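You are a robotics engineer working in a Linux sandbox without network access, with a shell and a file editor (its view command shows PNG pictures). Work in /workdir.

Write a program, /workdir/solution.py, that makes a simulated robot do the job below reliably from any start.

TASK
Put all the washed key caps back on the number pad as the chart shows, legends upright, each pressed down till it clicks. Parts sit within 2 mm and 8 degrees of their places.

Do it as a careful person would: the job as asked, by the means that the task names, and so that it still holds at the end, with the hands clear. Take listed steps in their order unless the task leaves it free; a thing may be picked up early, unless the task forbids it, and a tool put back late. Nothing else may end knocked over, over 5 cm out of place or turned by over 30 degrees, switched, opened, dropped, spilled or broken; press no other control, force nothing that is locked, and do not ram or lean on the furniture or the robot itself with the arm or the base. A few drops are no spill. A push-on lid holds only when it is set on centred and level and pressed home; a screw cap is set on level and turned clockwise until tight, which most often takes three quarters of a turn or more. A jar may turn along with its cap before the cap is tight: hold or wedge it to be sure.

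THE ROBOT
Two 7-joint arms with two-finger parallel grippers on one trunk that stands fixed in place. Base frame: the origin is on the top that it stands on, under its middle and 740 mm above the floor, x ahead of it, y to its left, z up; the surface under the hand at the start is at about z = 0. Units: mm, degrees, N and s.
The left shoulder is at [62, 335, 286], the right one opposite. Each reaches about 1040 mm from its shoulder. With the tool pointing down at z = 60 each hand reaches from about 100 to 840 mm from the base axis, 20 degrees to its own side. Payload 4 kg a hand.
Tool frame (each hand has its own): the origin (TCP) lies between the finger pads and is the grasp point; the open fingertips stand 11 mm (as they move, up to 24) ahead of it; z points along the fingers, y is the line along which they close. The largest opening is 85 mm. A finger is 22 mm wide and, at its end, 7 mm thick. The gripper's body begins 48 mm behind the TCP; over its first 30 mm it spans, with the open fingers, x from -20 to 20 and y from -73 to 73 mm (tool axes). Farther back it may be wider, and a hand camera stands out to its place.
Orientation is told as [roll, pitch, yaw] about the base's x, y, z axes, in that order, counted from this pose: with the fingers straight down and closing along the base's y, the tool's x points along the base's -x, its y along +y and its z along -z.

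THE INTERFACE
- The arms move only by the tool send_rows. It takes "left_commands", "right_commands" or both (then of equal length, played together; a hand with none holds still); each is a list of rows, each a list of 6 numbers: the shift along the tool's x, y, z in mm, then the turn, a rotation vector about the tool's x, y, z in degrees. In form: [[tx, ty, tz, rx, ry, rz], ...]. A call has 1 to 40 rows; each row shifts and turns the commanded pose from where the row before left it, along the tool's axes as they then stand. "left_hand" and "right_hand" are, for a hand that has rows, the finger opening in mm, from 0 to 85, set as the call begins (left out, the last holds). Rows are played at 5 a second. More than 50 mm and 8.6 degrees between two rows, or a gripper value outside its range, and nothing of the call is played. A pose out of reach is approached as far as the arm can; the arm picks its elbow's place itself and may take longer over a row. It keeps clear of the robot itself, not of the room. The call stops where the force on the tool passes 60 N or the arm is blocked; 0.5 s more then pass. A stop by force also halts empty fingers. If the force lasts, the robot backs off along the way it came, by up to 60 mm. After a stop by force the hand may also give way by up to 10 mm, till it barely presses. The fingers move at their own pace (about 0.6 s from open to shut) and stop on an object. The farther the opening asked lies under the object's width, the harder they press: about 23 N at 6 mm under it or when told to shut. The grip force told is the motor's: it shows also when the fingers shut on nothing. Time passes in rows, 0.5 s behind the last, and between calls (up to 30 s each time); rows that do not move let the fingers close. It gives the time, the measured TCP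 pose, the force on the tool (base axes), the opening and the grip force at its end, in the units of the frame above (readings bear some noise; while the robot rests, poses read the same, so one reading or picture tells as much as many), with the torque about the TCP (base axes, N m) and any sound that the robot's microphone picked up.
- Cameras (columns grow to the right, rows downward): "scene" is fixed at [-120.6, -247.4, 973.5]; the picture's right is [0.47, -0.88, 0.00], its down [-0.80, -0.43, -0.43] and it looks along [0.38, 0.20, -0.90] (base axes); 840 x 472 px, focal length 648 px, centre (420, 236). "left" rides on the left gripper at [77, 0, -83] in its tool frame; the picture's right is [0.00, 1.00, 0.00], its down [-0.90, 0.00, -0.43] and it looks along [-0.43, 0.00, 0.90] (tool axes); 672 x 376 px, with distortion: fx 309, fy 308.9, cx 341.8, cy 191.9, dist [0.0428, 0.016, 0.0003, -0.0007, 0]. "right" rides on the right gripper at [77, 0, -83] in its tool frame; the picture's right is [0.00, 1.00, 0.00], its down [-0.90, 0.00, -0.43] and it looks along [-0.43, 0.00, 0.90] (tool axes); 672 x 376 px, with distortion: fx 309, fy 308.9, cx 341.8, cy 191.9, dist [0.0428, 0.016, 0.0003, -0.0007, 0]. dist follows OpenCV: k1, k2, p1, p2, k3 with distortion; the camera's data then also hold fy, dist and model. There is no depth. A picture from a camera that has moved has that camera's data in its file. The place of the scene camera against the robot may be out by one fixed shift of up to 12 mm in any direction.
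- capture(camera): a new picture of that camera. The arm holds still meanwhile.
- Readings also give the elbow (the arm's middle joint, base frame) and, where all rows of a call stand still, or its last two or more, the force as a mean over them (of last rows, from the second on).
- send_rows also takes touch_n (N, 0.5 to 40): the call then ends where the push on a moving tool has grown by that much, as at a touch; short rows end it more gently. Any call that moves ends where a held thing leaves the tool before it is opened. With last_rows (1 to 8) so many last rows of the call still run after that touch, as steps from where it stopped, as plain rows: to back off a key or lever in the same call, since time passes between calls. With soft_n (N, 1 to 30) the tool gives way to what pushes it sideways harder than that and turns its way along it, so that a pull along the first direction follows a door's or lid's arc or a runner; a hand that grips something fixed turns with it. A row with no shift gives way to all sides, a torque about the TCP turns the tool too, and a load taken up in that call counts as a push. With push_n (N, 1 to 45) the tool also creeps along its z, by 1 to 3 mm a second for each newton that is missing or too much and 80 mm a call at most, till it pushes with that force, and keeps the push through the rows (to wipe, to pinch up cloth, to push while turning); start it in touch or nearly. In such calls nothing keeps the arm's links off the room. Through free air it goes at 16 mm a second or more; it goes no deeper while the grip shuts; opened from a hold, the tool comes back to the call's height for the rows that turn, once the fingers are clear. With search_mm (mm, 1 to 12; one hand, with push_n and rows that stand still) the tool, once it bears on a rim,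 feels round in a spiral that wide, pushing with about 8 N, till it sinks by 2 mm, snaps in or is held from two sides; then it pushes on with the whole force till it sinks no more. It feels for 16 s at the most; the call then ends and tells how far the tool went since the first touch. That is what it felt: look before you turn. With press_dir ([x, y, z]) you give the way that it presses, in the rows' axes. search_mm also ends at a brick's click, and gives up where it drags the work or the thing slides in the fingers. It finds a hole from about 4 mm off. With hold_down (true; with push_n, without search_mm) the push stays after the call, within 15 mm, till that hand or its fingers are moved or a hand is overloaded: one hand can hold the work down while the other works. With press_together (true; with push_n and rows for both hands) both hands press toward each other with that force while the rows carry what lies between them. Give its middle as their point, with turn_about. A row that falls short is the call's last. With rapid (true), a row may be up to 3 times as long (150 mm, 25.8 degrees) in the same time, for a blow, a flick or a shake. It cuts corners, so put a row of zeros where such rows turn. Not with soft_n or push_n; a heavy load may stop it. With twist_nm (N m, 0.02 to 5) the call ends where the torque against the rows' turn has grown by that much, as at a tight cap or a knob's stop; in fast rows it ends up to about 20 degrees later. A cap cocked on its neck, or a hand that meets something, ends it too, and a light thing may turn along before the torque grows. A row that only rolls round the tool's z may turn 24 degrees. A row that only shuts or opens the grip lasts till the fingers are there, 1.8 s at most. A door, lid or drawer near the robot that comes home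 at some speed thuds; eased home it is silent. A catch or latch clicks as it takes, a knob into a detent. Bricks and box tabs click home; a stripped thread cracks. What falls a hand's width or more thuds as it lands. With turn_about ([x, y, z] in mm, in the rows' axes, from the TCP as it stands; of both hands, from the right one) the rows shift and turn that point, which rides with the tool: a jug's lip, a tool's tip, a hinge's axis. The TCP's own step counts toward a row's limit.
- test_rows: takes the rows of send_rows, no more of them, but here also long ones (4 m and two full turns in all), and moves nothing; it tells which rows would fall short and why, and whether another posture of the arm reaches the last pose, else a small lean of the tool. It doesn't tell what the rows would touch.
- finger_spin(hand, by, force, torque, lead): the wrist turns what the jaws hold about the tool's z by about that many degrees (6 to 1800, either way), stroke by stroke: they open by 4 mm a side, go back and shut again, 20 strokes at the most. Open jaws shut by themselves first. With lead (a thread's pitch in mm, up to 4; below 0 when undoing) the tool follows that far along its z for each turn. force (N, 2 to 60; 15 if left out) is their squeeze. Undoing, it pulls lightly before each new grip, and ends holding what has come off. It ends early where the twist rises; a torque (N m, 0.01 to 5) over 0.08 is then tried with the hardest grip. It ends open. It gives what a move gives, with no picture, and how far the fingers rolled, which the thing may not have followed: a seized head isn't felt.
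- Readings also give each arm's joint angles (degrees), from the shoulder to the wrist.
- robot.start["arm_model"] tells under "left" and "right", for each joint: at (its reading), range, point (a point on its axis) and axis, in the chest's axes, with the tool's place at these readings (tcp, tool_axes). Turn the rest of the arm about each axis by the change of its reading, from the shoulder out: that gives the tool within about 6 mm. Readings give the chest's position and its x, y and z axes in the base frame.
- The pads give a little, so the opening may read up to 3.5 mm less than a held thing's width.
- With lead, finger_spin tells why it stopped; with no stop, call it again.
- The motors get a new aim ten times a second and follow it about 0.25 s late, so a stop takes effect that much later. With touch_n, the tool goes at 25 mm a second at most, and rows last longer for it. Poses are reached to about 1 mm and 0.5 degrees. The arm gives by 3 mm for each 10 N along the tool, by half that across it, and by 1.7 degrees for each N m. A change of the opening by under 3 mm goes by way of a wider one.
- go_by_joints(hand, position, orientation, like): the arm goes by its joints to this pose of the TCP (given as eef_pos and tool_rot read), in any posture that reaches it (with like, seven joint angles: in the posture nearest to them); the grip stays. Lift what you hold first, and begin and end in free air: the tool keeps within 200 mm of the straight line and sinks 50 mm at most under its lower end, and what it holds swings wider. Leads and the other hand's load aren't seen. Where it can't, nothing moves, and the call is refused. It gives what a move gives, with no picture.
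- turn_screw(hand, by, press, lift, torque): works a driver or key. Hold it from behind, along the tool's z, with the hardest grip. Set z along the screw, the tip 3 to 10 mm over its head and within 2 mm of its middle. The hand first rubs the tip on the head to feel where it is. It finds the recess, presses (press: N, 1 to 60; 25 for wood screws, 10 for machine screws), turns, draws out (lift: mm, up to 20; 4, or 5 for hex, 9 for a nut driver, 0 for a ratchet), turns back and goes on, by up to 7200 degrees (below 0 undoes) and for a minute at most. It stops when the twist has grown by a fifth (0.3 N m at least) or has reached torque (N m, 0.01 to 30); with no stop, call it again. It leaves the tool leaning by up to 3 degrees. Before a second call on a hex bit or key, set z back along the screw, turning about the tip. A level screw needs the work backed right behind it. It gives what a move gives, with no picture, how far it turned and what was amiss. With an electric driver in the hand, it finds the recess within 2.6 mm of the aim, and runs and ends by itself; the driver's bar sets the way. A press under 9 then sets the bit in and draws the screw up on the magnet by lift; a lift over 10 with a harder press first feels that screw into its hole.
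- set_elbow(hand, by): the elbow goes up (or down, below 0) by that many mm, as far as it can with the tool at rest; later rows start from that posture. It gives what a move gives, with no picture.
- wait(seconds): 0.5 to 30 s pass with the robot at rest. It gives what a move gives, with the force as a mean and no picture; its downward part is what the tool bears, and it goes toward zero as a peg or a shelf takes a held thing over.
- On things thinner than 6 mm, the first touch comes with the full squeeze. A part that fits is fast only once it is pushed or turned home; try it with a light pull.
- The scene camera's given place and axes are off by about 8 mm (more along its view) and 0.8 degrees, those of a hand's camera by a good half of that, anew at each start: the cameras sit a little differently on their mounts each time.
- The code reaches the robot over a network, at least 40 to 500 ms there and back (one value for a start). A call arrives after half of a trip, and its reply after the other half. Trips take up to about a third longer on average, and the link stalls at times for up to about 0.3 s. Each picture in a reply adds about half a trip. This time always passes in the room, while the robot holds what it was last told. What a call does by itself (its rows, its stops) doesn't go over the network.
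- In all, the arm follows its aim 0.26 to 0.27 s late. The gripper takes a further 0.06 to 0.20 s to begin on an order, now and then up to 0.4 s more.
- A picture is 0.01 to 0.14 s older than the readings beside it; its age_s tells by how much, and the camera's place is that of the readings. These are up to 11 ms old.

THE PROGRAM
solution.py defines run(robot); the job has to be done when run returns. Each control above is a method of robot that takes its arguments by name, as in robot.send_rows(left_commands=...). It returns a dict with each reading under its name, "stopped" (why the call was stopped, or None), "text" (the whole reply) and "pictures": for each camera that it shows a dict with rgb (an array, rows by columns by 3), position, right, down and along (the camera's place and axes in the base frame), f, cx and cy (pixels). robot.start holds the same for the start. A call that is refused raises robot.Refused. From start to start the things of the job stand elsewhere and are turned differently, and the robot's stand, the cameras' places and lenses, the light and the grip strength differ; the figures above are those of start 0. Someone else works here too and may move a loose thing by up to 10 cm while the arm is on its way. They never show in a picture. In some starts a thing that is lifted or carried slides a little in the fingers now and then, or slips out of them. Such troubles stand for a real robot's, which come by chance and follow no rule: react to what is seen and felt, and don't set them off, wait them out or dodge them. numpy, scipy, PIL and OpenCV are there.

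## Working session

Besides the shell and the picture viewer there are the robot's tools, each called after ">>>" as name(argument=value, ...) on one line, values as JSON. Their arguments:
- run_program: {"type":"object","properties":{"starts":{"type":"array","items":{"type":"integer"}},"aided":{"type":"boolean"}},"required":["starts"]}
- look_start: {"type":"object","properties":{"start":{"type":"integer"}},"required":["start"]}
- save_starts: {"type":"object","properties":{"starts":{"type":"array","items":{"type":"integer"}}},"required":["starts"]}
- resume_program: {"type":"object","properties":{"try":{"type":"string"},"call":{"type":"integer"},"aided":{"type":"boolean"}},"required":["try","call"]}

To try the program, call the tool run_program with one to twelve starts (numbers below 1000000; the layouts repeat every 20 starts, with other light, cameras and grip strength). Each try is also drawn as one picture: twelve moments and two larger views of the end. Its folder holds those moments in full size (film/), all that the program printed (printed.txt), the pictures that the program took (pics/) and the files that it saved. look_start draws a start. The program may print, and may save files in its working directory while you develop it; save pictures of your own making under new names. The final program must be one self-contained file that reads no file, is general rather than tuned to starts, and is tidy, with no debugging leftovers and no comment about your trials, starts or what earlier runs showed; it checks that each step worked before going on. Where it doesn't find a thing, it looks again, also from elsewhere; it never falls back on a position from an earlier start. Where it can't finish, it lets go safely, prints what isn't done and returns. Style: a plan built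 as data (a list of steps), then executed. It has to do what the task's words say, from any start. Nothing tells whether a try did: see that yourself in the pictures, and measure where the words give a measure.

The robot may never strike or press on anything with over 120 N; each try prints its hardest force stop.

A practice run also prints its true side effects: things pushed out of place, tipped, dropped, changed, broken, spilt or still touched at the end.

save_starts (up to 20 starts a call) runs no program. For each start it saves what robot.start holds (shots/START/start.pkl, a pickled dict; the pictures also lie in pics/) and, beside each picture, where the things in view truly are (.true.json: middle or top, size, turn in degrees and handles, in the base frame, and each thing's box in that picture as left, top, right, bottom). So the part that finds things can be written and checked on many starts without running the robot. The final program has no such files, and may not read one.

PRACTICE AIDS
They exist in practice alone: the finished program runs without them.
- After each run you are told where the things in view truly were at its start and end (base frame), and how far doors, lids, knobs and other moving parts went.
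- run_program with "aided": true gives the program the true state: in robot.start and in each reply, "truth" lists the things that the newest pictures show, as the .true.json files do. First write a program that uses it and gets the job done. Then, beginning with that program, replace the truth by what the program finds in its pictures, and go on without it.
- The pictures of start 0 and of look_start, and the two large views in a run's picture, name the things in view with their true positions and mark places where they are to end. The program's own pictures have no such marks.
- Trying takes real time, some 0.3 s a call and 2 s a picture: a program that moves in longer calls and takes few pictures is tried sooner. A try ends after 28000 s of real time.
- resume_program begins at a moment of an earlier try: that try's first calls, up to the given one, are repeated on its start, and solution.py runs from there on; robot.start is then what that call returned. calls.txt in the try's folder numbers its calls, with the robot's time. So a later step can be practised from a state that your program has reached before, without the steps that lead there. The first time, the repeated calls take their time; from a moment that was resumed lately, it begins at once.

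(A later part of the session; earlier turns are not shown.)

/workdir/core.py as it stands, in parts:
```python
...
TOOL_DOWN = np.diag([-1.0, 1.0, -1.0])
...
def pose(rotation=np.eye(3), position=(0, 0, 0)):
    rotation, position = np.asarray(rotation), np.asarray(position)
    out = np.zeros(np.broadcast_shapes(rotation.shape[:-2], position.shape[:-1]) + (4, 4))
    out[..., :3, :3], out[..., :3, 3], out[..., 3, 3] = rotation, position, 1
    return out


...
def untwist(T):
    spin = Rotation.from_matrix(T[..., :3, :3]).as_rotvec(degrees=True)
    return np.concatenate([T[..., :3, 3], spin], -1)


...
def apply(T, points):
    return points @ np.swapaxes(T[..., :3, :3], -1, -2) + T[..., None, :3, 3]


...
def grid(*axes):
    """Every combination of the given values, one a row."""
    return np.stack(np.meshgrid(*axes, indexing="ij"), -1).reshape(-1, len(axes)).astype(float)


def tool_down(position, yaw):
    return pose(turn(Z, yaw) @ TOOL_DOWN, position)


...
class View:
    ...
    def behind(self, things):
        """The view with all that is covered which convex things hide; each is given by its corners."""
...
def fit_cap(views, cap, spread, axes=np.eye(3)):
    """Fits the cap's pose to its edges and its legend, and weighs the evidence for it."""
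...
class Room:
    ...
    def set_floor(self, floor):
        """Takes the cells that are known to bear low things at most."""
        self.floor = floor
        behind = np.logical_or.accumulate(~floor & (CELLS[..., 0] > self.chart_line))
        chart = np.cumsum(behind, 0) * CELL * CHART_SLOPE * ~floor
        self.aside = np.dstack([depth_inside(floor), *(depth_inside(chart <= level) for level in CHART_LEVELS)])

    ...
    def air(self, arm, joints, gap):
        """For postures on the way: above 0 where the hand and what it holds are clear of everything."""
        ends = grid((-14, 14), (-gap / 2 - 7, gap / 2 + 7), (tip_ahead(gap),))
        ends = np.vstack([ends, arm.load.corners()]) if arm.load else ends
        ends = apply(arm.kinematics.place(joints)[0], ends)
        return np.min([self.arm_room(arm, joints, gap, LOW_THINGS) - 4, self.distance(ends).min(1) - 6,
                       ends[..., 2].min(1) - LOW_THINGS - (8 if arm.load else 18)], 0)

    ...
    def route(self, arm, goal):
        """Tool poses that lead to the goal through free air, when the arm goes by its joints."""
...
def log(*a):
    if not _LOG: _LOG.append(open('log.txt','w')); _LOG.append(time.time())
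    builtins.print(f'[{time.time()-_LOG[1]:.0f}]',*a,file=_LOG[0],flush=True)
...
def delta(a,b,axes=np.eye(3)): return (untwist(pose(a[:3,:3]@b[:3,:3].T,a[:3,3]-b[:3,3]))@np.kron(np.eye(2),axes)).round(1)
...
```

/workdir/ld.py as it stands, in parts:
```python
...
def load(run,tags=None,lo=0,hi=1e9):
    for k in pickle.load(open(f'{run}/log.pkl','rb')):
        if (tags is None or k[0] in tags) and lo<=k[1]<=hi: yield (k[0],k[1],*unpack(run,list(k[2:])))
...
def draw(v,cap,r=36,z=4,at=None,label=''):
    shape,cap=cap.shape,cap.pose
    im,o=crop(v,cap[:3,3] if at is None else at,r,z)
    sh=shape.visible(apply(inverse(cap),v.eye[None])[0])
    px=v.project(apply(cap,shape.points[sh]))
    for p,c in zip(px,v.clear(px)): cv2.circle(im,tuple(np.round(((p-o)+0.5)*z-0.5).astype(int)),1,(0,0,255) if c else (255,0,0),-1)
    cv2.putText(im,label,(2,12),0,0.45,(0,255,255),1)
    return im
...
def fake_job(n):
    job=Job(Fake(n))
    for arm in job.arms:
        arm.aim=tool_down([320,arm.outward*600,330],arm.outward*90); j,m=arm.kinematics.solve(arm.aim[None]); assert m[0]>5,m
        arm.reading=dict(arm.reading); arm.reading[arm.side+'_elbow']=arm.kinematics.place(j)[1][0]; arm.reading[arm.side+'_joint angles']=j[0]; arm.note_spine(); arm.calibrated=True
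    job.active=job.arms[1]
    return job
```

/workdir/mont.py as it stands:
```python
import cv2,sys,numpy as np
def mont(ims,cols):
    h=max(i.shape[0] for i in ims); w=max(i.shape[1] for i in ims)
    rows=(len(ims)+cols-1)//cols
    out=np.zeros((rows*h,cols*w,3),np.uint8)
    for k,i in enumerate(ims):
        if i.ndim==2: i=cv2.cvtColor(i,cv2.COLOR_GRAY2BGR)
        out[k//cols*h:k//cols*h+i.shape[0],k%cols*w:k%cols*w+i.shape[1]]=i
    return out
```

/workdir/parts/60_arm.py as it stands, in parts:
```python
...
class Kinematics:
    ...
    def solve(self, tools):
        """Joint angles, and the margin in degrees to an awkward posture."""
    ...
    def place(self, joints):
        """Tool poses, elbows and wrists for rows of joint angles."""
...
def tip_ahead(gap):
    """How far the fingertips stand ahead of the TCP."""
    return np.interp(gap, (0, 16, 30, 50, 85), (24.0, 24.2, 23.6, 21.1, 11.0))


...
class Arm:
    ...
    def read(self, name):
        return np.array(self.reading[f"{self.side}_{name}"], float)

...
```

```bash
cd /workdir && python -c "
import pickle,numpy as np
np.set_printoptions(suppress=True,precision=1,linewidth=220)
d=pickle.load(open('runs/012_start0/err.pkl','rb'))
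E=np.array([[ (t-a)[:3,3] for n,a,t in rec] for g,rec in d]); G=np.array([[ (t-g)[:3,3] for n,a,t in rec] for g,rec in d])
for e,g in list(zip(E,G))[:22]: print(*e[:5],'| goal err',*g[4:])
np.set_printoptions(precision=2)
print([n for n,_,_ in d[0][1]]); print('mean',E.mean(0).T); print('std',E.std(0).T); print('goal rms',np.sqrt((G[:,3:]**2).mean(0)).T)
for i in range(1,5): print(i,[round(np.corrcoef(E[:,i-1,k],E[:,i,k])[0,1],2) for k in range(3)])
"
```

```text
[-0.3  0.3  0.3] [-0.1  0.8  0.2] [0.3 0.2 0.6] [ 0.5 -0.5 -0.3] [ 0.5 -0.4 -0.1] | goal err [ 0.5 -0.4 -0.1] [-0.1  0.7  0. ] [ 0.3 -0.2 -0.3] [ 0.3 -0.2 -0.1]
[-0.5 -0.2  0.3] [-0.4 -0.1  0.6] [-0.5 -0.   0.5] [-0.3  0.1  0.9] [-0.3  0.2  1. ] | goal err [-0.3  0.2  1. ] [ 0.3  0.3 -0.2] [ 0.2  0.3 -0.2] [-0.6 -0.2 -0.5]
[-0.4  0.3  0.4] [-0.4 -0.2 -0.4] [0.2 0.1 0.4] [0.3 0.2 0.1] [0.3 0.1 0.2] | goal err [0.3 0.1 0.2] [-0.6 -0.2  0.3] [0.4 0.1 0. ] [-0.2  1.2  0. ]
[-0.1  0.3 -0.1] [ 0.1 -0.6  0.6] [-0.6  0.5  0.4] [0.1 0.3 0.8] [ 0.3  0.1 -0.2] | goal err [ 0.3  0.1 -0.2] [ 0.4  0.2 -0.1] [-1.3  0.8  1. ] [ 0.6 -0.9 -0.3]
[ 0.2 -0.3  0.1] [-0.3  0.2 -0.1] [-0.3 -0.1  0.8] [-0.4  0.2  0.2] [-0.4  0.3  0.4] | goal err [-0.4  0.3  0.4] [ 0.2 -0.9 -0.8] [0.2 0.8 1. ] [-0.5  0.2 -0.5]
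[-0.  -0.   0.4] [-0.7  0.3  0. ] [0.3 0.2 0. ] [-0.5 -0.3  0.6] [-0.4 -0.2  0.7] | goal err [-0.4 -0.2  0.7] [ 0.2  0.5 -0.1] [ 0.8 -0.6 -0.2] [-0.4  0.1  0.7]
[-0.  -0.  -0.1] [0.8 0.7 1. ] [0.7 0.9 0. ] [1.2 2.6 0.5] [1.2 2.5 0.5] | goal err [1.2 2.5 5.3] [1.1 2.5 5.3] [1.8 1.8 4.1] [1.6 1.8 3. ]
[-0.2  0.3  0. ] [0.2 0.1 0.3] [ 0.1 -0.1  0.1] [0.1 0.2 0.2] [0.2 0.4 0.3] | goal err [0.2 0.4 0.3] [0.2 0.4 0.3] [-0.7 -0.3 -0.1] [ 0.9 -0.8  0.1]
[-0.2 -0.1 -0.2] [-0.1  0.   1.1] [0.1 0.3 0.7] [0.2 0.4 0. ] [0.2 0.4 0.2] | goal err [0.2 0.4 0.2] [-0.7 -0.1  0.2] [ 0.7 -0.5  0.3] [ 0.2  0.6 -0.9]
[ 0.1  0.3 -0.1] [1.  0.5 0. ] [2.5 1.5 1.4] [3.2 2.7 3.7] [3.1 2.7 3.8] | goal err [ 3.1  2.7 16.2] [ 3.2  2.7 16.1] [ 3.3  2.8 15. ] [ 3.2  3.1 13.3]
[ 0.  -0.2  0.1] [0.2 0.1 0.4] [-0.4  0.   0.1] [ 0.2 -0.9  1.2] [ 0.2 -0.8  1.3] | goal err [ 0.2 -0.8  1.3] [-0.1  0.6 -0.4] [ 0.5 -0.4 -0.4] [-0.1  0.4 -0.5]
[-0.6  0.5  0. ] [ 0.2 -0.3 -0.9] [-0.  -0.2  0. ] [ 0.2 -0.4  0.6] [ 0.3 -0.3  0.7] | goal err [ 0.3 -0.3  0.7] [-0.3  0.6  0.6] [ 0.2 -0.4 -0.6] [ 0.2 -0.2 -0.4]
[-0.2 -0.   0.2] [-0.6  0.1  1.3] [-0.5  0.4  1.1] [ 0.1 -0.   1.2] [0.2 0.1 1.3] | goal err [0.2 0.1 1.3] [-0.7 -0.1 -0.2] [ 1.3 -0.6 -1.3] [0.4 0.6 0. ]
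[0.5 0.3 0.3] [-0.  -0.4 -0.3] [-0.1  0.2  0.6] [-0.1  0.1  0.7] [-0.   0.2  0.9] | goal err [-0.   0.2  0.9] [ 0.1  0.3 -0.4] [ 0.1  0.3 -0.2] [ 0.5 -0.7  0. ]
[-0.1 -0.3  0.2] [-0.2  0.1  0.1] [-0.5 -0.2 -0.1] [-0.5 -0.   0.5] [-0.5 -0.   0.6] | goal err [-0.5 -0.   0.6] [ 0.4  0.5 -0.6] [0.1 0.5 0.4] [ 0.7 -0.5  0.4]
[ 0.1 -0.  -0.3] [-0.8 -0.4  0.4] [ 0.5 -0.6  0.7] [-0.2 -0.2  0.3] [-0.1 -0.1  0.5] | goal err [-0.1 -0.1  0.5] [-0.1 -0.1  0.5] [ 0.6  0.2 -0.9] [-0.8  0.5  0.2]
[-0.6  0.  -0.4] [-0.2 -0.4 -0.1] [ 0.7  0.  -0.3] [-0.4 -0.2  0.4] [-0.4 -0.2  0.5] | goal err [-0.4 -0.2  0.5] [-0.4 -0.1 -0.8] [0.3 0.2 0. ] [0.2 0.2 0. ]
[ 0.1 -0.6 -0.1] [-0.6 -0.7  0.1] [-0.4 -0.1  0. ] [-0.2 -0.1  1. ] [ 0.  -0.1  1.1] | goal err [ 0.  -0.1  1.1] [-0.8 -0.5 -0.4] [ 0.4  0.1 -0.3] [ 0.4  0.1 -0.4]
[0.3 0.2 0. ] [1.7 0.9 0. ] [2.8 1.5 3.4] [4.  2.  5.2] [4.1 1.8 5.2] | goal err [ 4.1  1.8 42.3] [ 4.1  1.8 42.3] [ 4.1  1.9 41. ] [ 5.4  2.1 40.3]
[ 0.1  0.2 -0.3] [-0.3 -0.8 -0.5] [0.4 0.3 0.1] [0.6 0.5 0.1] [0.6 0.4 0.2] | goal err [0.6 0.4 0.2] [ 0.1 -0.9  0.5] [-0.4  0.   0.3] [-0.5 -0.1 -0.9]
[-0.3  0.   0. ] [1.2 0.  0. ] [2.3 0.5 1.4] [2.3 0.6 0. ] [2.3 0.6 0. ] | goal err [ 2.3  0.6 40.6] [ 3.5  1.3 39.5] [ 3.2  1.1 37.6] [ 4.1  1.8 36.4]
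[ 0.   0.2 -0.1] [ 0.  -0.3 -0.2] [-0.3 -0.3  0. ] [0.1 0.2 0. ] [-0.1 -0.1 -0.4] | goal err [-0.1 -0.1 -0.4] [ 0.1 -0.   0.8] [-0.1 -0.2 -0.5] [-0.7  0.9  0.5]
['swing', 'a', 'b', 'c', 'still', 'fix', 'fix', 'fix']
mean [[-0.1   0.03  0.33  0.47  0.51 -0.05  0.11  0.14]
 [ 0.06 -0.02  0.23  0.34  0.35  0.06  0.07  0.13]
 [ 0.03  0.16  0.54  0.81  0.85  0.38  0.29  0.17]]
std [[0.27 0.61 0.94 1.15 1.14 0.39 0.33 0.45]
 [0.26 0.45 0.5  0.89 0.85 0.35 0.46 0.36]
 [0.22 0.52 0.78 1.24 1.26 0.48 0.37 0.36]]
goal rms [[ 1.24  1.25  1.39  1.45  1.68]
 [ 0.95  0.91  1.    0.92  1.09]
 [13.02 13.03 12.86 12.33 11.94]]
1 [np.float64(0.12), np.float64(0.06), np.float64(-0.04)]
2 [np.float64(0.76), np.float64(0.55), np.float64(0.09)]
3 [np.float64(0.9), np.float64(0.82), np.float64(0.75)]
4 [np.float64(1.0), np.float64(0.99), np.float64(0.98)]
```

```bash
cd /workdir && for r in 011_start40 011_start42; do echo $r; python - $r <<'E'
import sys,re
L=open(f'runs/{sys.argv[1]}/log.txt').read().split('\n')
st=None
for l in L:
    if 'STEP' in l:
        st=l.split()[2]
        if st=='pick': print('\n',l.split(', ')[-1][:10].ljust(10),end=' ')
    if ' lower' in l and st in('pick','insert'): print(st[0],l.split()[2],end=' ')
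    if 'hand=0' in l and st=='pick': print('gap',l.split('gap')[1].strip(),end=' ')
    if 'inhand' in l: print(l[l.index('inhand')+7:-5].replace('  ',' '),end=' ')
    if 'left the tool' in l and 'PRINT' in l: print('DROP',end='')
print()
E
done | cut -c1-150
```

```text
011_start40

 'Del')     p 1.11 gap 15.3 [-0.2 -0.1 0.3 0.1 1.7 -0.3] held [-0.4 -0.1 30.7] i 0.05 
 '6')       p 0.0 gap 15.7 [-0.9 0.4 0.4 1.4 0.4 0.4] held [-0.6 0.4 29.3] i 0.37 
 '-')       p 0.1 gap 15.5 [-1.4 -0.  0.3 -0.4 0.4 -0.2] held [-0.8 -0. 29.4] i 0.46 
 '8')       p 1.21 gap 15.4 [ 1.1 -0.3 0.2 -0.5 0.1 -0.1] held [ 1.9 -0.3 30.7] i 1.01 
 'Num Lock' p 0.82 gap 15.7 DROP
 '4')       p 1.71 
 '4')       p 0.3 gap 15.5 [0.2 0.4 0.3 0.6 0.1 0.9] held [-0.2 0.4 29.6] i 0.81 
 'Back')    p 0.95 gap 15.9 [-0.9 0.3 1.6 1.7 -1.1 -0. ] held [ 0.5 0.3 31.8] i 0.23 
 '7')       p 0.02 gap 15.3 [-3.2 0.6 6.2 3.4 3.7 0.2] held [-2.5 0.6 35.5] i -0.06 
 '9')       p 0.41 gap 15.6 [-1.2 0.3 0.3 0.6 1.2 0.3] held [-1.4 0.3 30.1] i 0.71 
 '/')       p 1.11 gap 15.5 DROP
 '5')       p 0.26 gap 17.9 
 '5')       p -0.91 gap 16.1 [-0.2 -0.1 0.1 0.1 -0.6 -0.3] held [-0.4 -0.1 28.4] i 0.65 
 '0')       p -0.01 gap 16.2 [ 0.1 0.2 0.3 0.6 -0.3 -0. ] held [ 0.6 0.2 29.1] i 0.05 
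 '1')       p 0.01 gap 15.7 [-0.  0.5 0.4 1.1 0.6 0.1] held [-0.5 0.5 29.4] i 0.87 
 '2')       p 0.7 gap 15.6 [0.1 0.4 0.3 0.6 1.7 0.3] held [-0.1 0.4 30.4] i 0.22 
 '+')       p 1.01 gap 15.6 [-0.1 0.2 0.3 -0.3 -0.  0.6] held [ 0.  0.2 30.3] i 0.6 
 'Enter')   p 0.5 gap 15.6 [-0.5 0.5 0.4 1.6 -0.2 0.3] held [-0.5 0.5 30.2] i 0.76 
 '*')       p 0.65 gap 18.0 
 '*')       p 1.4 gap 0.0 
 '*')       p 0.6 gap 15.7 [ 0.1 -0.1 0.6 -0.3 -0.2 0.1] held [-0.2 -0.1 30.4] i 0.75 
 None)      p 0.19 gap 18.1 
 None)      p -0.1 gap 17.9 
 'Num Lock' p -0.82 gap 17.9 
 'Num Lock' p 2.09 
 'Num Lock' p 0.33 gap 17.9 
 'Num Lock' p 0.81 gap 15.6 [-1.2 0.5 2.1 1.7 -0.6 0.7] held [-0.3 0.5 32.3] i 2.51 
 '3')       p -0.71 gap 17.7 
011_start42

 '8')       p -0.31 gap 16.2 [ 0.9 -0.2 0.3 -0.2 2.7 -0.5] held [ 0.5 -0.2 29.2] i 0.13 
 '2')       p -0.7 gap 16.0 [ 0.1 0.1 0.  0.5 0.3 -0.4] held [ 0.8 0.1 28.8] i -0.06 
 'Back')    p 0.21 gap 15.7 [ 1.1 -0.  0. -0.  0.5 -0.1] held [ 1. -0. 29.] i -0.45 
 None)      p 0.26 gap 17.8 
 '-')       p -0.95 gap 17.8 
 '-')       p 0.32 gap 18.1 
 '-')       p -0.01 gap 15.5 [ 1. -0.2 0. -0.6 -1.1 0.2] held [ 1. -0.2 29. ] i 0.49 
 '4')       p 0.11 gap 15.7 [ 0.6 0.1 0.2 0.5 1.1 -0.3] held [ 1.5 0.1 29.2] i -0.34 
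 '0')       p 0.23 gap 18.1 
 '0')       p 0.6 gap 15.9 [-1.7 -0.2 0. -0.3 -0.7 -0.4] held [-2.3 -0.2 29.6] i 0.4 
 'Num Lock' p 0.21 gap 15.9 [ 1.3 -0.3 0.2 -0.6 1.6 -0.4] held [ 1.7 -0.3 29.3] i -0.38 
 '6')       p 0.3 gap 16.3 [-1.8 0.5 2.8 3.1 0.4 0. ] held [-2.4 0.5 32.2] i 1.25 
 'Del')     p 0.4 gap 16.1 [ 0.9 0.  0.1 0.2 -0.1 -0.4] held [ 1.5 0. 29.5] i -0.3 
 '9')       p 0.21 gap 15.9 [0.3 0.4 0.3 1.7 0.6 0. ] held [-0.2 0.4 29.6] i 0.6 
 'Enter')   p 0.3 gap 15.4 [0.2 0.5 0.4 1. 0.9 0. ] held [ 0.3 0.5 29.7] i 0.51 
 '1')       p 0.6 gap 15.6 [-0.1 0.5 0.4 1.5 0.2 -0.1] held [-0.3 0.5 29.9] i 0.5 
 '7')       p 0.02 gap 18.0 
 '7')       p 0.28 gap 16.2 [ 0.8 -0.3 -0.1 -0.5 -0.5 -0.3] held [ 1. -0.3 29. ] i 0.57 
 '/')       p 0.51 gap 15.4 [0.1 0.3 0.8 1.2 0.3 0.2] held [-0.5 0.3 30.2] [-0.1 0.2 -0.3 0.5 0.4 0. ] held [-0.6 0.5 30. ] [ 0.  0.3 -0.1 0.6 -0.1 -0
 '/')       p -0.11 gap 16.0 [ 0.5 -0.  0.1 -0.6 0.1 -0.1] held [-0.4 -0. 28.9] i 0.59 
 '3')       p -0.62 gap 16.0 [ 0.5 -0.3 0.4 -0.5 3.3 -0.1] held [ 0.4 -0.3 29.1] i 0.61 
 '+')       p 1.04 gap 18.3 
 '+')       p 0.09 gap 15.7 [ 0.6 0.1 0.3 0.5 1.9 -0.1] held [-0.1 0.1 29.8] i 0.74 
 '5')       p -0.2 gap 15.9 [ 0.6 0.2 -0.  0.7 2.6 0.1] held [ 0.6 0.2 28.9] i 0.58 
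 '*')       p -0.08 gap 15.4 [ 0.8 -0.1 0.3 -0.6 1.6 0.2] held [ 0.7 -0.1 29.4] i 0.76 
```

```bash
cd /workdir && awk -F'[][]' '($2>=1051 && $2<=1094)|| ($2>=2580 && $2<=2599)' runs/011_start40/log.txt | grep -v 'keys ' | cut -c1-170; cat > t15.py <<'E'
from ld import *
np.set_printoptions(suppress=True,precision=1,linewidth=200)
ims=[]
for run in ['runs/011_start40','runs/011_start42']:
    ks=list(load(run,['inhand','held']))
    for a,b in zip(ks[::2],ks[1::2]):
        v,t,c=a[2:]; h=b[2]; d=delta(h.pose,c.pose,t[:3,:3])
        if abs(d[2])>1.2 or c.name in('9',):
            print(run,a[1],c.name,d); ims+= [draw(v,c,r=45,label=f'{c.name} prior',at=c.centre),draw(v,h,r=45,at=c.centre,label='fit')]
cv2.imwrite('v/a.png',mont(ims,4))
E
python t15.py
```

```text
[1051]  identify 2 7 square [403.5 -18.2   9. ] tilt 0.0 m 0.91 sh 0.82 sc 27.9 1.4s
[1051]  grip right straight lean 0 hold [ 0.  0. 29.] open 25.0 hover 50 cost 1.2 neighbours [] 0.5s
[1051] STEP pick #368 (array([400., -16.,  13.]), '7')
[1054]   #369 send r 3 hand=25 t=1008.9 2.7s [396.4 -13.4  64.7] [ -0.2 -15.  -29.9] F [-0.2  0.1  0.4] gap 24.7   
[1055]   #370 go_b r   t=1010.9 1.7s [403.6 -17.9  88.8] [ -0.1  -0.1 -47.8] F [ 0.3 -0.7  0.2] gap 24.7   dj 2 
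[1057]   seen 7 square [402.8 -17.8   9. ] tilt 0.0 m 0.92 sh 0.84 sc 26.2
[1057]  again [-0.7  0.4 -0.   0.  -0.  -0.4]
[1059]   #372 send r 10 ch_n=3 t=1014.0 2.0s [401.8 -16.7  48.7] [ -0.1  -0.2 -48.3] F [ 0.2  0.5 -0.2] gap 24.7   
[1061]   #373 send r 6 ch_n=3 t=1015.8 1.8s [403.  -18.3  38.5] [ -0.1  -0.2 -48.3] F [0.9 0.5 0.4] gap 24.7   
[1061]  lower 0.02 miss [ 0.22 -0.49]
[1062]   #374 send r 3 hand=0 t=1017.4 1.4s [403.2 -18.2  38.8] [ -0.1  -0.2 -48.3] F [0.4 0.5 0.6] gap 15.3   
[1063]   #375 send r 2  t=1018.5 1.4s [401.7 -19.6  86.9] [ -0.1  -0.1 -48.3] F [-0.4 -0.3  0.7] gap 15.3   
[1063] STEP insert #375 (array([400., -16.,  13.]), '7')
[1072]   #376 go_b r   t=1026.0 8.7s [318.1 -81.5  77.3] [ -0.3   0.1 179. ] F [ 0.6  0.2 -0.5] gap 15.3   dj 2 
[1074]   seen 7 square [315.6 -81.9  41.3] tilt 5.4 m 0.87 sh 0.75 sc 22.5
[1074]  inhand [-3.2  0.6  6.2  3.4  3.7  0.2] held [-2.5  0.6 35.5] 0.6s
[1074]  track True [ 0.2 -0.2  0.1  0.  -0.   0. ] 8/8 [] 0.2s
[1076]   #378 send r 4 ch_n=3 t=1028.2 2.2s [322.8 -80.5  62.6] [  1.8  -1.9 179. ] F [ 0.8 -0.2  0.6] gap 15.3   
[1079]   #379 send r 10 ch_n=3 t=1030.8 2.6s [322.2 -80.2  54.7] [  1.8  -1.9 179. ] F [-0.6 -0.5  0.4] gap 15.3   
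[1079]  lower -0.06 miss [-0.26  0.45]
[1080]   #380 send r 3 hand=25 t=1032.2 1.1s [322.2 -80.2  54.6] [  1.8  -1.9 179. ] F [ 0.8 -0.8 -0.2] gap 24.8   
[1080]   #381 send r 1  t=1033.0 0.6s [322.7 -80.8  67.2] [  1.8  -1.9 179. ] F [-0.4  0.2  0.3] gap 24.8   
[1080] STEP press #381 (array([319., -82.,  17.]), '7')
[1081]   #382 send r 1 hand=0 t=1033.8 0.7s [319.6 -82.5  60.7] [ -0.1  -0.1 179.1] F [-0.1  1.   0.8] gap 0.0   
[1084]   #383 send r 10 ch_n=3 t=1036.6 2.6s [319.1 -81.3  51.4] [  0.   -0.1 179. ] F [-0.4 -0.2  0.4] gap 0.0 TOUCH  
[1088]   #384 send r 13 ch_n=14 t=1039.1 3.9s [319.5 -81.   50. ] [ -0.1  -0.1 179. ] F [-0.5  0.3  1.8] gap 0.0 TOUCH  heard: snap
[1092]   #385 send r 17 ch_n=22 t=1042.2 4.4s [318.9 -81.8  49.8] [ -0.3   0.  179.1] F [-0.1 -0.3  2.3] gap 0.0 TOUCH  
[1093]   #386 send r 2  t=1043.2 1.2s [319.8 -81.8  95.3] [ -0.3   0.1 179.1] F [-0.2  0.6 -0.4] gap 0.0   
[1094] PRINT 7 is on.
[1094] STEP examine #387 (array([136., -30.,  13.]), None)
[2583]   #907 go_b r   t=2323.0 5.2s [337.4 -82.1  78.4] [   0.     0.1 -179.7] F [ 0.5  0.2 -0.1] gap 15.6   dj 2 
[2584]   seen Num Lock square [337.2 -82.6  45.6] tilt 1.9 m 0.84 sh 0.75 sc 20.7
[2584]  inhand [-1.2  0.5  2.1  1.7 -0.6  0.7] held [-0.3  0.5 32.3] 0.7s
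[2584]  track True [-0.  -0.1  0.2  0.   0.   0.4] 5/5 [] 0.4s
[2586]   #909 send r 5 ch_n=3 t=2325.8 1.8s [337.5 -81.5  58.5] [   0.     0.1 -178.6] F [ 0.  -0.2 -0.5] gap 15.6   
[2588]   #910 send r 10 ch_n=3 t=2328.4 2.0s [338.3 -82.6  54.1] [   0.     0.1 -178.6] F [-0.3  0.8  0.7] gap 15.6 TOUCH  
[2588]  lower 2.51 miss [ 0.19 -0.28]
[2589]   #911 send r 3 hand=25 t=2329.8 0.8s [338.6 -82.9  54.1] [   0.     0.1 -178.6] F [ 0.5 -0.7  0.4] gap 25.0   
[2589]   #912 send r 1  t=2330.6 0.4s [339.1 -82.6  68.2] [  -0.1    0.1 -178.6] F [0.4 0.4 0.2] gap 25.0   
[2589] STEP press #912 (array([338., -83.,  17.]), 'Num Lock')
[2590]   #913 send r 1 hand=0 t=2331.9 0.5s [338.5 -83.2  61.6] [  -0.1    0.1 -178.6] F [ 0.3  0.1 -0.9] gap 0.0   
[2591]   #914 send r 10 ch_n=3 t=2334.6 1.5s [338.1 -82.3  51.1] [  -0.1    0.1 -178.6] F [0.  0.9 1. ] gap 0.0 TOUCH  
[2594]   #915 send r 13 ch_n=14 t=2337.5 2.6s [338.1 -81.9  50. ] [  -0.1    0.1 -178.6] F [-0.8 -0.6  1.4] gap 0.0 TOUCH  heard: snap
[2597]   #916 send r 17 ch_n=22 t=2340.7 3.2s [337.6 -82.4  50.1] [  -0.1    0.1 -178.6] F [0.2 0.3 0.9] gap 0.0 TOUCH  
[2599]   #917 send r 2  t=2341.8 1.5s [341.1 -80.5  94.7] [  -0.1    0.2 -178.6] F [-1.2 -0.5  0.4] gap 0.0   
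[2599] PRINT Num Lock is on.
[2599] STEP examine #918 (array([182., -96.,  13.]), None)
runs/011_start40 349 Back [-0.9  0.3  1.6  1.7 -1.1 -0. ]
runs/011_start40 377 7 [-3.2  0.6  6.2  3.4  3.7  0.2]
runs/011_start40 402 9 [-1.2  0.3  0.3  0.6  1.2  0.3]
runs/011_start40 908 Num Lock [-1.2  0.5  2.1  1.7 -0.6  0.7]
runs/011_start42 423 6 [-1.8  0.5  2.8  3.1  0.4  0. ]
runs/011_start42 480 9 [0.3 0.4 0.3 1.7 0.6 0. ]
```

View /workdir/v/a.png

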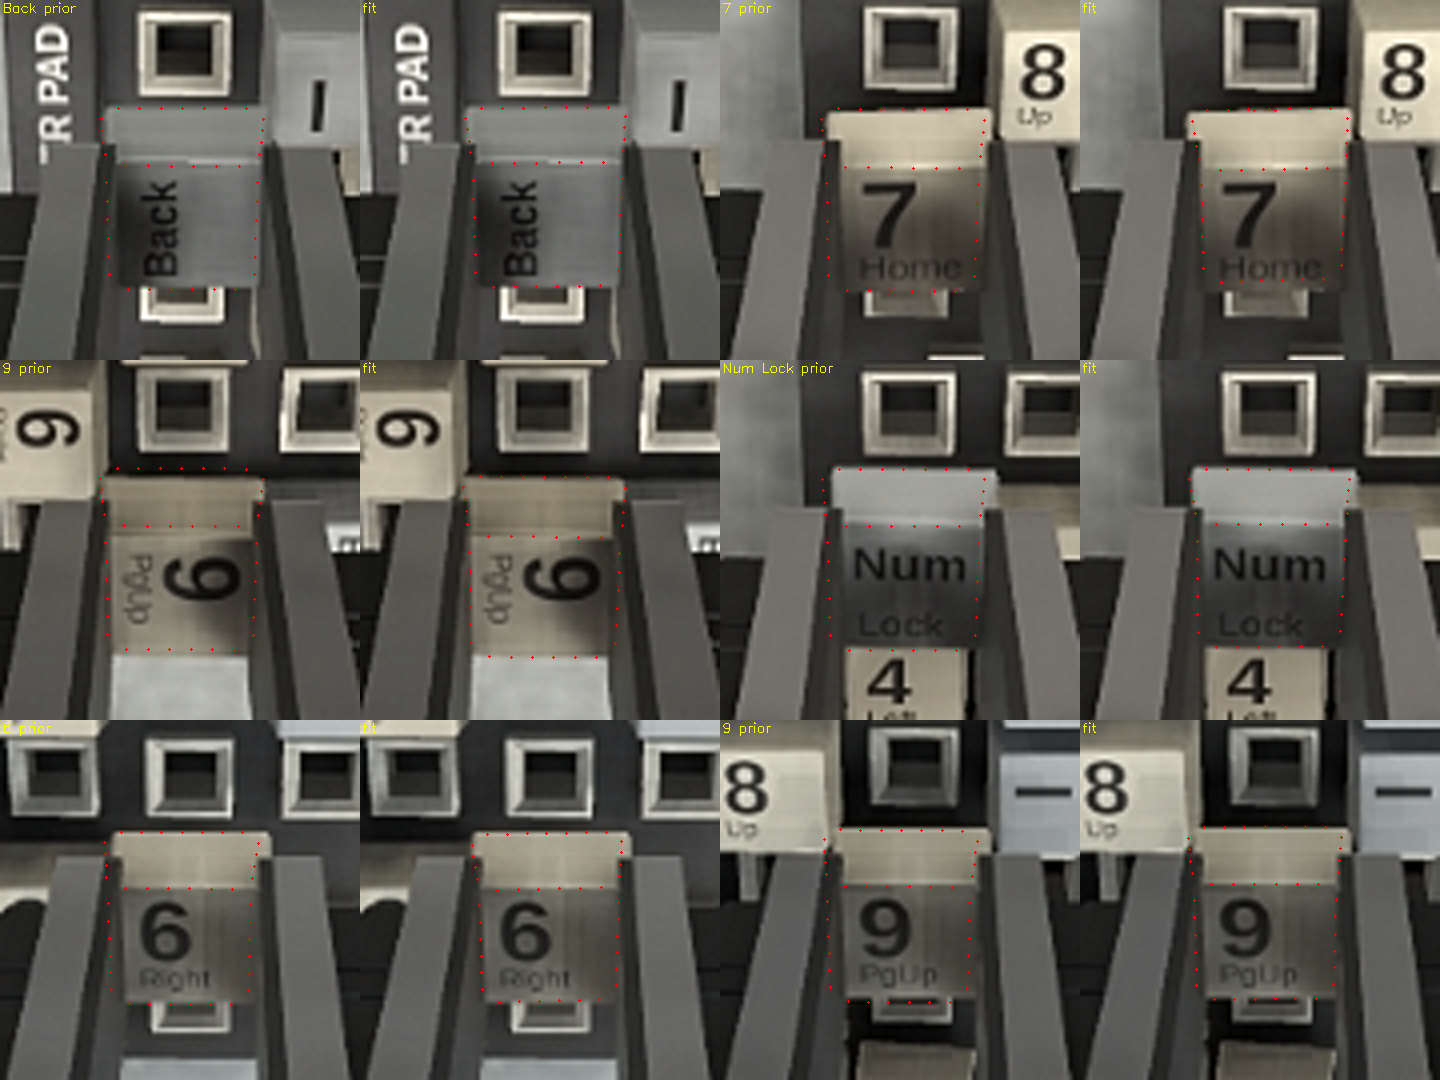

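```bash
cd /workdir && cat > t15.py <<'E'
from ld import *
np.set_printoptions(suppress=True,precision=1,linewidth=200)
def pads(gap,inner):
    one=grid((-11,11),(gap/2-inner,gap/2+8),(0,tip_ahead(gap)))
    return np.array([one,one*[1,-1,1]])
R={}
for run in ['runs/011_start40','runs/011_start42']:
    ks=list(load(run,['inhand','held']))
    for a,b in zip(ks[::2],ks[1::2]):
        v,t,c=a[2:]; out=[]
        if 601<a[1]<625 and '42' in run: continue
        for inner in (None,0.6,1.2):
            w=v if inner is None else v.behind(apply(t,pads(15.8,inner)))
            for sp in ((3,0.3,3,2,6,1.5),(3,1,3,0.5,6,1.)):
                f=fit_cap([w],c,sp,t[:3,:3]); d=delta(f.pose,c.pose,t[:3,:3]); R.setdefault((inner,sp),[]).append([*d,f.share,f.match]); 
                if inner: out.append(d)
        print(a[1],c.name,*out)
np.set_printoptions(precision=2)
for k,r in R.items(): print(k,np.mean(r,0),np.std(r,0),np.abs(r).max(0)[2])
E
python t15.py
```

```text
172 Del [-0.4  0.2  0.7  1.1  2.1 -0.2] [-0.5  0.4  0.8  0.1  2.3 -0.3] [-0.4  0.2  0.7  1.   2.1 -0.2] [-0.5  0.4  0.8  0.1  2.3 -0.2]
209 6 [-1.4 -0.   1.1 -0.  -0.1  0. ] [-1.2  1.   1.   0.1  0.6  0.1] [-1.4 -0.   1.1 -0.  -0.1  0. ] [-1.1  1.   0.9  0.1  0.6 -0. ]
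233 - [-2.2 -0.1  0.9 -0.9 -5.8  0.1] [-2.1 -0.2  0.8 -0.1 -5.6  0.2] [-2.2 -0.1  0.9 -0.9 -5.8  0.1] [-2.1 -0.2  0.8 -0.1 -5.6  0.2]
257 8 [ 0.9  0.1  0.6  0.9  0.  -0.2] [ 0.8  0.2  0.7  0.1 -0.1 -0.4] [ 0.9  0.1  0.6  0.9  0.  -0.2] [ 0.8  0.2  0.7  0.1 -0.1 -0.4]
325 4 [ 0.1  0.   0.5 -0.8  0.1  0.6] [ 0.1  0.   0.6 -0.1  0.2  0.5] [ 0.1  0.   0.5 -0.8  0.1  0.6] [ 0.1  0.   0.6 -0.1  0.2  0.5]
349 Back [-0.1  0.2  0.4  1.3 -0.9  0.3] [ 0.2  0.6  0.   0.  -0.7 -0. ] [-0.   0.2  0.3  0.8 -0.7  0.4] [ 0.3  0.6 -0.1  0.  -0.6 -0. ]
377 7 [-0.3  0.5  0.4  3.4 -0.2  0.7] [-0.7  1.2  0.9  0.2 -0.3 -0.5] [-0.3  0.1  0.2  0.8 -0.3 -0.4] [-0.4  1.1  0.5  0.2 -0.  -0.7]
402 9 [-1.3 -0.   0.6 -0.3  1.5  0.1] [-1.3 -0.1  0.6 -0.   1.5  0.1] [-1.3 -0.   0.6 -0.3  1.5  0.1] [-1.3 -0.1  0.6 -0.   1.5  0.1]
485 5 [-0.5  0.   0.4  0.2 -1.2 -0.2] [-0.5  0.1  0.5  0.  -0.8 -0.1] [-0.5  0.   0.4  0.2 -1.2 -0.2] [-0.5  0.1  0.4  0.  -0.8 -0.1]
510 0 [ 0.3  0.1 -0.   0.7 -0.1  0.1] [ 0.5  0.3 -0.3  0.   0.  -0. ] [ 0.5  0.1 -0.2  0.6 -0.   0.4] [ 0.5  0.3 -0.3  0.   0.   0. ]
539 1 [ 0.1  0.3  0.3  1.4  0.8 -0.2] [ 0.   0.6  0.4  0.1  0.8 -0.4] [ 0.1  0.3  0.3  1.4  0.8 -0.2] [ 0.   0.6  0.4  0.1  0.8 -0.4]
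564 2 [0.2 0.3 0.2 0.7 2.4 0.6] [ 0.4  0.6 -0.1 -0.   2.5  0.2] [0.2 0.3 0.2 0.7 2.4 0.6] [ 0.4  0.6 -0.1 -0.   2.5  0.2]
589 + [-0.3 -0.2  0.6 -0.9 -0.3 -0.3] [-0.3 -0.4  0.6 -0.  -0.3  0.1] [-0.3 -0.2  0.6 -0.9 -0.3 -0.3] [-0.3 -0.4  0.6 -0.  -0.3  0.1]
620 Enter [-1.1  0.2  1.3  1.1 -1.2  1.4] [-0.5  0.9  0.5  0.  -0.2  0.1] [-1.1  0.2  1.3  1.1 -1.2  1.4] [-0.5  0.9  0.5  0.  -0.2  0.1]
674 * [-0.  -0.2  0.8 -1.3 -0.2 -0.2] [ 0.1 -0.4  0.7 -0.1 -0.1  0.2] [-0.  -0.2  0.8 -1.3 -0.2 -0.2] [ 0.1 -0.4  0.7 -0.1 -0.1  0.2]
908 Num Lock [-0.2  0.   0.6 -0.2 -0.3  0.4] [-0.3  0.9  0.7 -0.  -0.3  0.2] [-0.2  0.   0.6 -0.2 -0.3  0.4] [-0.2  0.9  0.6 -0.1 -0.5  0.4]
152 8 [ 2.6 -0.1 -2.3 -0.4  2.2 -0.3] [ 2.2 -0.3 -1.7  0.   2.4 -0.1] [ 3.2 -0.1 -3.3 -0.2  1.9 -0.3] [ 3.4 -0.3 -3.6  0.   1.6 -0.1]
189 2 [-0.1  0.1  0.2  0.9  0.4 -0.2] [-0.   0.2  0.2  0.1  0.5 -0.4] [-0.1  0.1  0.2  0.8  0.4 -0.2] [-0.   0.2  0.2  0.1  0.5 -0.4]
214 Back [ 1.1 -0.1  0.1 -0.1  0.7 -0.2] [ 1.3 -0.6 -0.3 -0.   0.8  0.1] [ 1.1 -0.1  0.1 -0.1  0.7 -0.2] [ 1.3 -0.6 -0.3 -0.   0.8  0. ]
309 - [ 0.6 -0.1  0.5 -0.  -1.7 -0.5] [ 0.4 -0.6  0.9  0.  -1.7 -0.3] [ 0.6 -0.1  0.5 -0.  -1.7 -0.5] [ 0.4 -0.6  0.8  0.  -1.7 -0.2]
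333 4 [ 0.6  0.2  0.3  1.1  1.6 -0. ] [ 0.7  0.4  0.1  0.1  1.6 -0.2] [ 0.6  0.2  0.3  1.1  1.5 -0. ] [ 0.7  0.4  0.2  0.1  1.6 -0.2]
375 0 [ 1.5 -0.3 -3.7 -0.5  1.3 -1.1] [ 1.1 -0.7 -3.3  0.   0.9 -0.2] [ 1.4 -0.2 -3.6 -0.3  1.2 -1.4] [ 1.6 -0.6 -3.9  0.   1.3 -0.4]
399 Num Lock [ 1.1 -0.1  0.7 -0.   2.  -0.4] [ 1.5 -0.9  0.2  0.   2.7 -0.5] [ 1.1 -0.1  0.7 -0.   2.  -0.4] [ 1.7 -0.8 -0.1  0.   2.7 -0.3]
423 6 [ 0.1 -0.  -0.1  0.   0.1 -0.1] [ 0.1 -0.  -0.1  0.   0.1 -0.1] [ 0.1 -0.  -0.1  0.   0.1 -0.1] [ 0.1 -0.  -0.1  0.   0.1 -0.1]
447 Del [ 0.7  0.1  0.4  0.6 -0.2 -0.1] [ 0.8  0.2  0.3  0.  -0.1 -0.1] [ 0.7  0.1  0.4  0.6 -0.2 -0.1] [ 0.7  0.2  0.3  0.  -0.1 -0.1]
480 9 [-0.1 -0.   0.8  0.2  0.6 -0.2] [-0.1  0.   0.8  0.   0.5 -0.2] [-0.1 -0.   0.8  0.2  0.6 -0.2] [-0.1  0.   0.8  0.   0.5 -0.2]
504 Enter [0.4 0.2 0.1 1.2 1.  1.1] [ 0.6  0.7 -0.1 -0.   1.3 -0.2] [0.5 0.2 0.1 1.1 1.1 1.1] [ 0.6  0.6 -0.1  0.   1.3  0.2]
529 1 [-0.2  0.   0.6  0.   0.3 -0.1] [-0.2  0.   0.6  0.   0.3 -0.1] [-0.2  0.   0.6  0.   0.3 -0.1] [-0.2  0.   0.6  0.   0.3 -0.1]
573 7 [ 1.2 -0.1 -0.8  0.3 -0.7 -0.5] [ 1.3 -0.8 -1.1 -0.  -0.7 -0.5] [ 1.2 -0.1 -0.8  0.3 -0.7 -0.5] [ 1.3 -0.7 -1.1  0.  -0.6 -0.2]
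597 / [ 0.9  0.1 -0.3  0.7  0.6  0.1] [ 0.9  0.3 -0.4  0.   0.5 -0.1] [ 0.9  0.1 -0.3  0.7  0.6  0.1] [ 0.9  0.3 -0.4  0.   0.5 -0.1]
645 / [ 0.5 -0.2  0.1 -1.4  0.1 -0.2] [ 0.6 -0.6 -0.1 -0.  -0.   0.1] [ 0.5 -0.2  0.1 -1.5 -0.  -0.1] [ 0.6 -0.6 -0.1 -0.1 -0.2  0.2]
682 3 [ 0.6 -0.2  0.5 -0.4  4.6 -0.5] [ 0.6 -0.3  0.5  0.   4.6 -0.2] [ 0.6 -0.2  0.5 -0.5  4.6 -0.4] [ 0.6 -0.3  0.5  0.   4.6 -0.2]
725 + [ 0.5 -0.3  0.5 -1.   2.5 -0.8] [ 0.4 -0.5  0.6  0.   2.5 -0.3] [ 0.5 -0.3  0.5 -1.   2.5 -0.8] [ 0.4 -0.5  0.6  0.   2.5 -0.3]
749 5 [ 1.3  0.3 -0.8  1.2  3.1 -0. ] [ 1.2  0.6 -0.7  0.   3.1 -0.2] [ 1.3  0.2 -0.8  1.1  3.1 -0. ] [ 1.2  0.6 -0.7  0.   3.1 -0.2]
849 * [ 0.9 -0.1  0.3 -0.9  2.1  0.2] [ 0.9 -0.2  0.2 -0.1  2.   0.3] [ 0.9 -0.1  0.3 -0.9  2.1  0.2] [ 0.9 -0.2  0.2 -0.1  2.   0.3]
(None, (3, 0.3, 3, 2, 6, 1.5)) [0.01 0.11 0.45 0.5  0.37 0.03 0.76 0.89] [1.16 0.24 0.97 1.06 1.77 0.51 0.07 0.05] 3.7
(None, (3, 1, 3, 0.5, 6, 1.0)) [ 0.02  0.25  0.45  0.02  0.38 -0.13  0.76  0.9 ] [1.16 0.45 0.93 0.07 1.79 0.32 0.06 0.04] 3.8
(0.6, (3, 0.3, 3, 2, 6, 1.5)) [ 0.23  0.02  0.19  0.23  0.49 -0.02  0.81  0.88] [0.89 0.18 0.91 0.96 1.71 0.48 0.09 0.07] 3.7
(0.6, (3, 1, 3, 0.5, 6, 1.0)) [ 0.26  0.07  0.14  0.01  0.59 -0.09  0.8   0.9 ] [0.85 0.54 0.83 0.06 1.68 0.24 0.09 0.06] 3.3
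(1.2, (3, 0.3, 3, 2, 6, 1.5)) [ 0.25  0.01  0.15  0.13  0.48 -0.05  0.81  0.85] [0.94 0.15 0.99 0.76 1.7  0.49 0.08 0.16] 3.6
(1.2, (3, 1, 3, 0.5, 6, 1.0)) [ 0.33  0.08  0.04  0.01  0.59 -0.07  0.81  0.87] [0.95 0.52 1.04 0.07 1.67 0.25 0.09 0.16] 3.9
```

```bash
cd /workdir && cat > t16.py <<'E'
from ld import *
np.set_printoptions(suppress=True,precision=1,linewidth=200)
job=fake_job(0); arm=job.arms[1]
k=list(load('runs/011_start40',['floor']))[-1]
job.room.chart_line=410; job.room.set_floor(np.unpackbits(k[2])[:380*700].reshape(380,700)>0)
T=pose(Rotation.from_euler('xyz',[0,59.3,-177],degrees=True).as_matrix()@TOOL_DOWN,[168.9,-100.9,79.2])
j,m=arm.kinematics.solve(T[None]); print(j,m,job.room.air(arm,j,25)); print(arm.kinematics.place(j)[1:],T@arm.mount)
arm.aim=T; arm.reading['right_joint angles']=j[0]; arm.reading['right_finger_gap']=25
try: print(untwist(np.array(job.room.route(arm,tool_down([320,-600,330],-90)))))
except Trouble as e: print(e)
print(np.array(job.robot.start['arm_model']['right']['range']))
E
python t16.py; python -c "
import cv2,glob
fs=sorted(glob.glob('/workdir/runs/011_start40/film/*')); print(fs)"
```

```text
[[126.1  52.1  -0.  140.   63.9  53.3 167.4]] [0.6] [9.9]
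(array([[-135.5,  -61.9,  544.6]]), array([[ -96.9, -114.8,  237.2]])) [[   0.1   -0.8    0.6  137.6]
 [  -1.    -0.     0.  -102.1]
 [   0.    -0.6   -0.8  188.1]
 [   0.     0.     0.     1. ]]
the right arm finds no free way
[[-175.  175.]
 [-126.  126.]
 [-175.  175.]
 [   2.  145.]
 [-175.  175.]
 [-117.  117.]
 [-175.  175.]]
['/workdir/runs/011_start40/film/00_0s.png', '/workdir/runs/011_start40/film/01_58s.png', '/workdir/runs/011_start40/film/02_112s.png', '/workdir/runs/011_start40/film/03_217s.png', '/workdir/runs/011_start40/film/04_384s.png', '/workdir/runs/011_start40/film/05_549s.png', '/workdir/runs/011_start40/film/06_866s.png', '/workdir/runs/011_start40/film/07_1133s.png', '/workdir/runs/011_start40/film/08_1402s.png', '/workdir/runs/011_start40/film/09_1734s.png', '/workdir/runs/011_start40/film/10_2031s.png', '/workdir/runs/011_start40/film/11_2399s.png']
```

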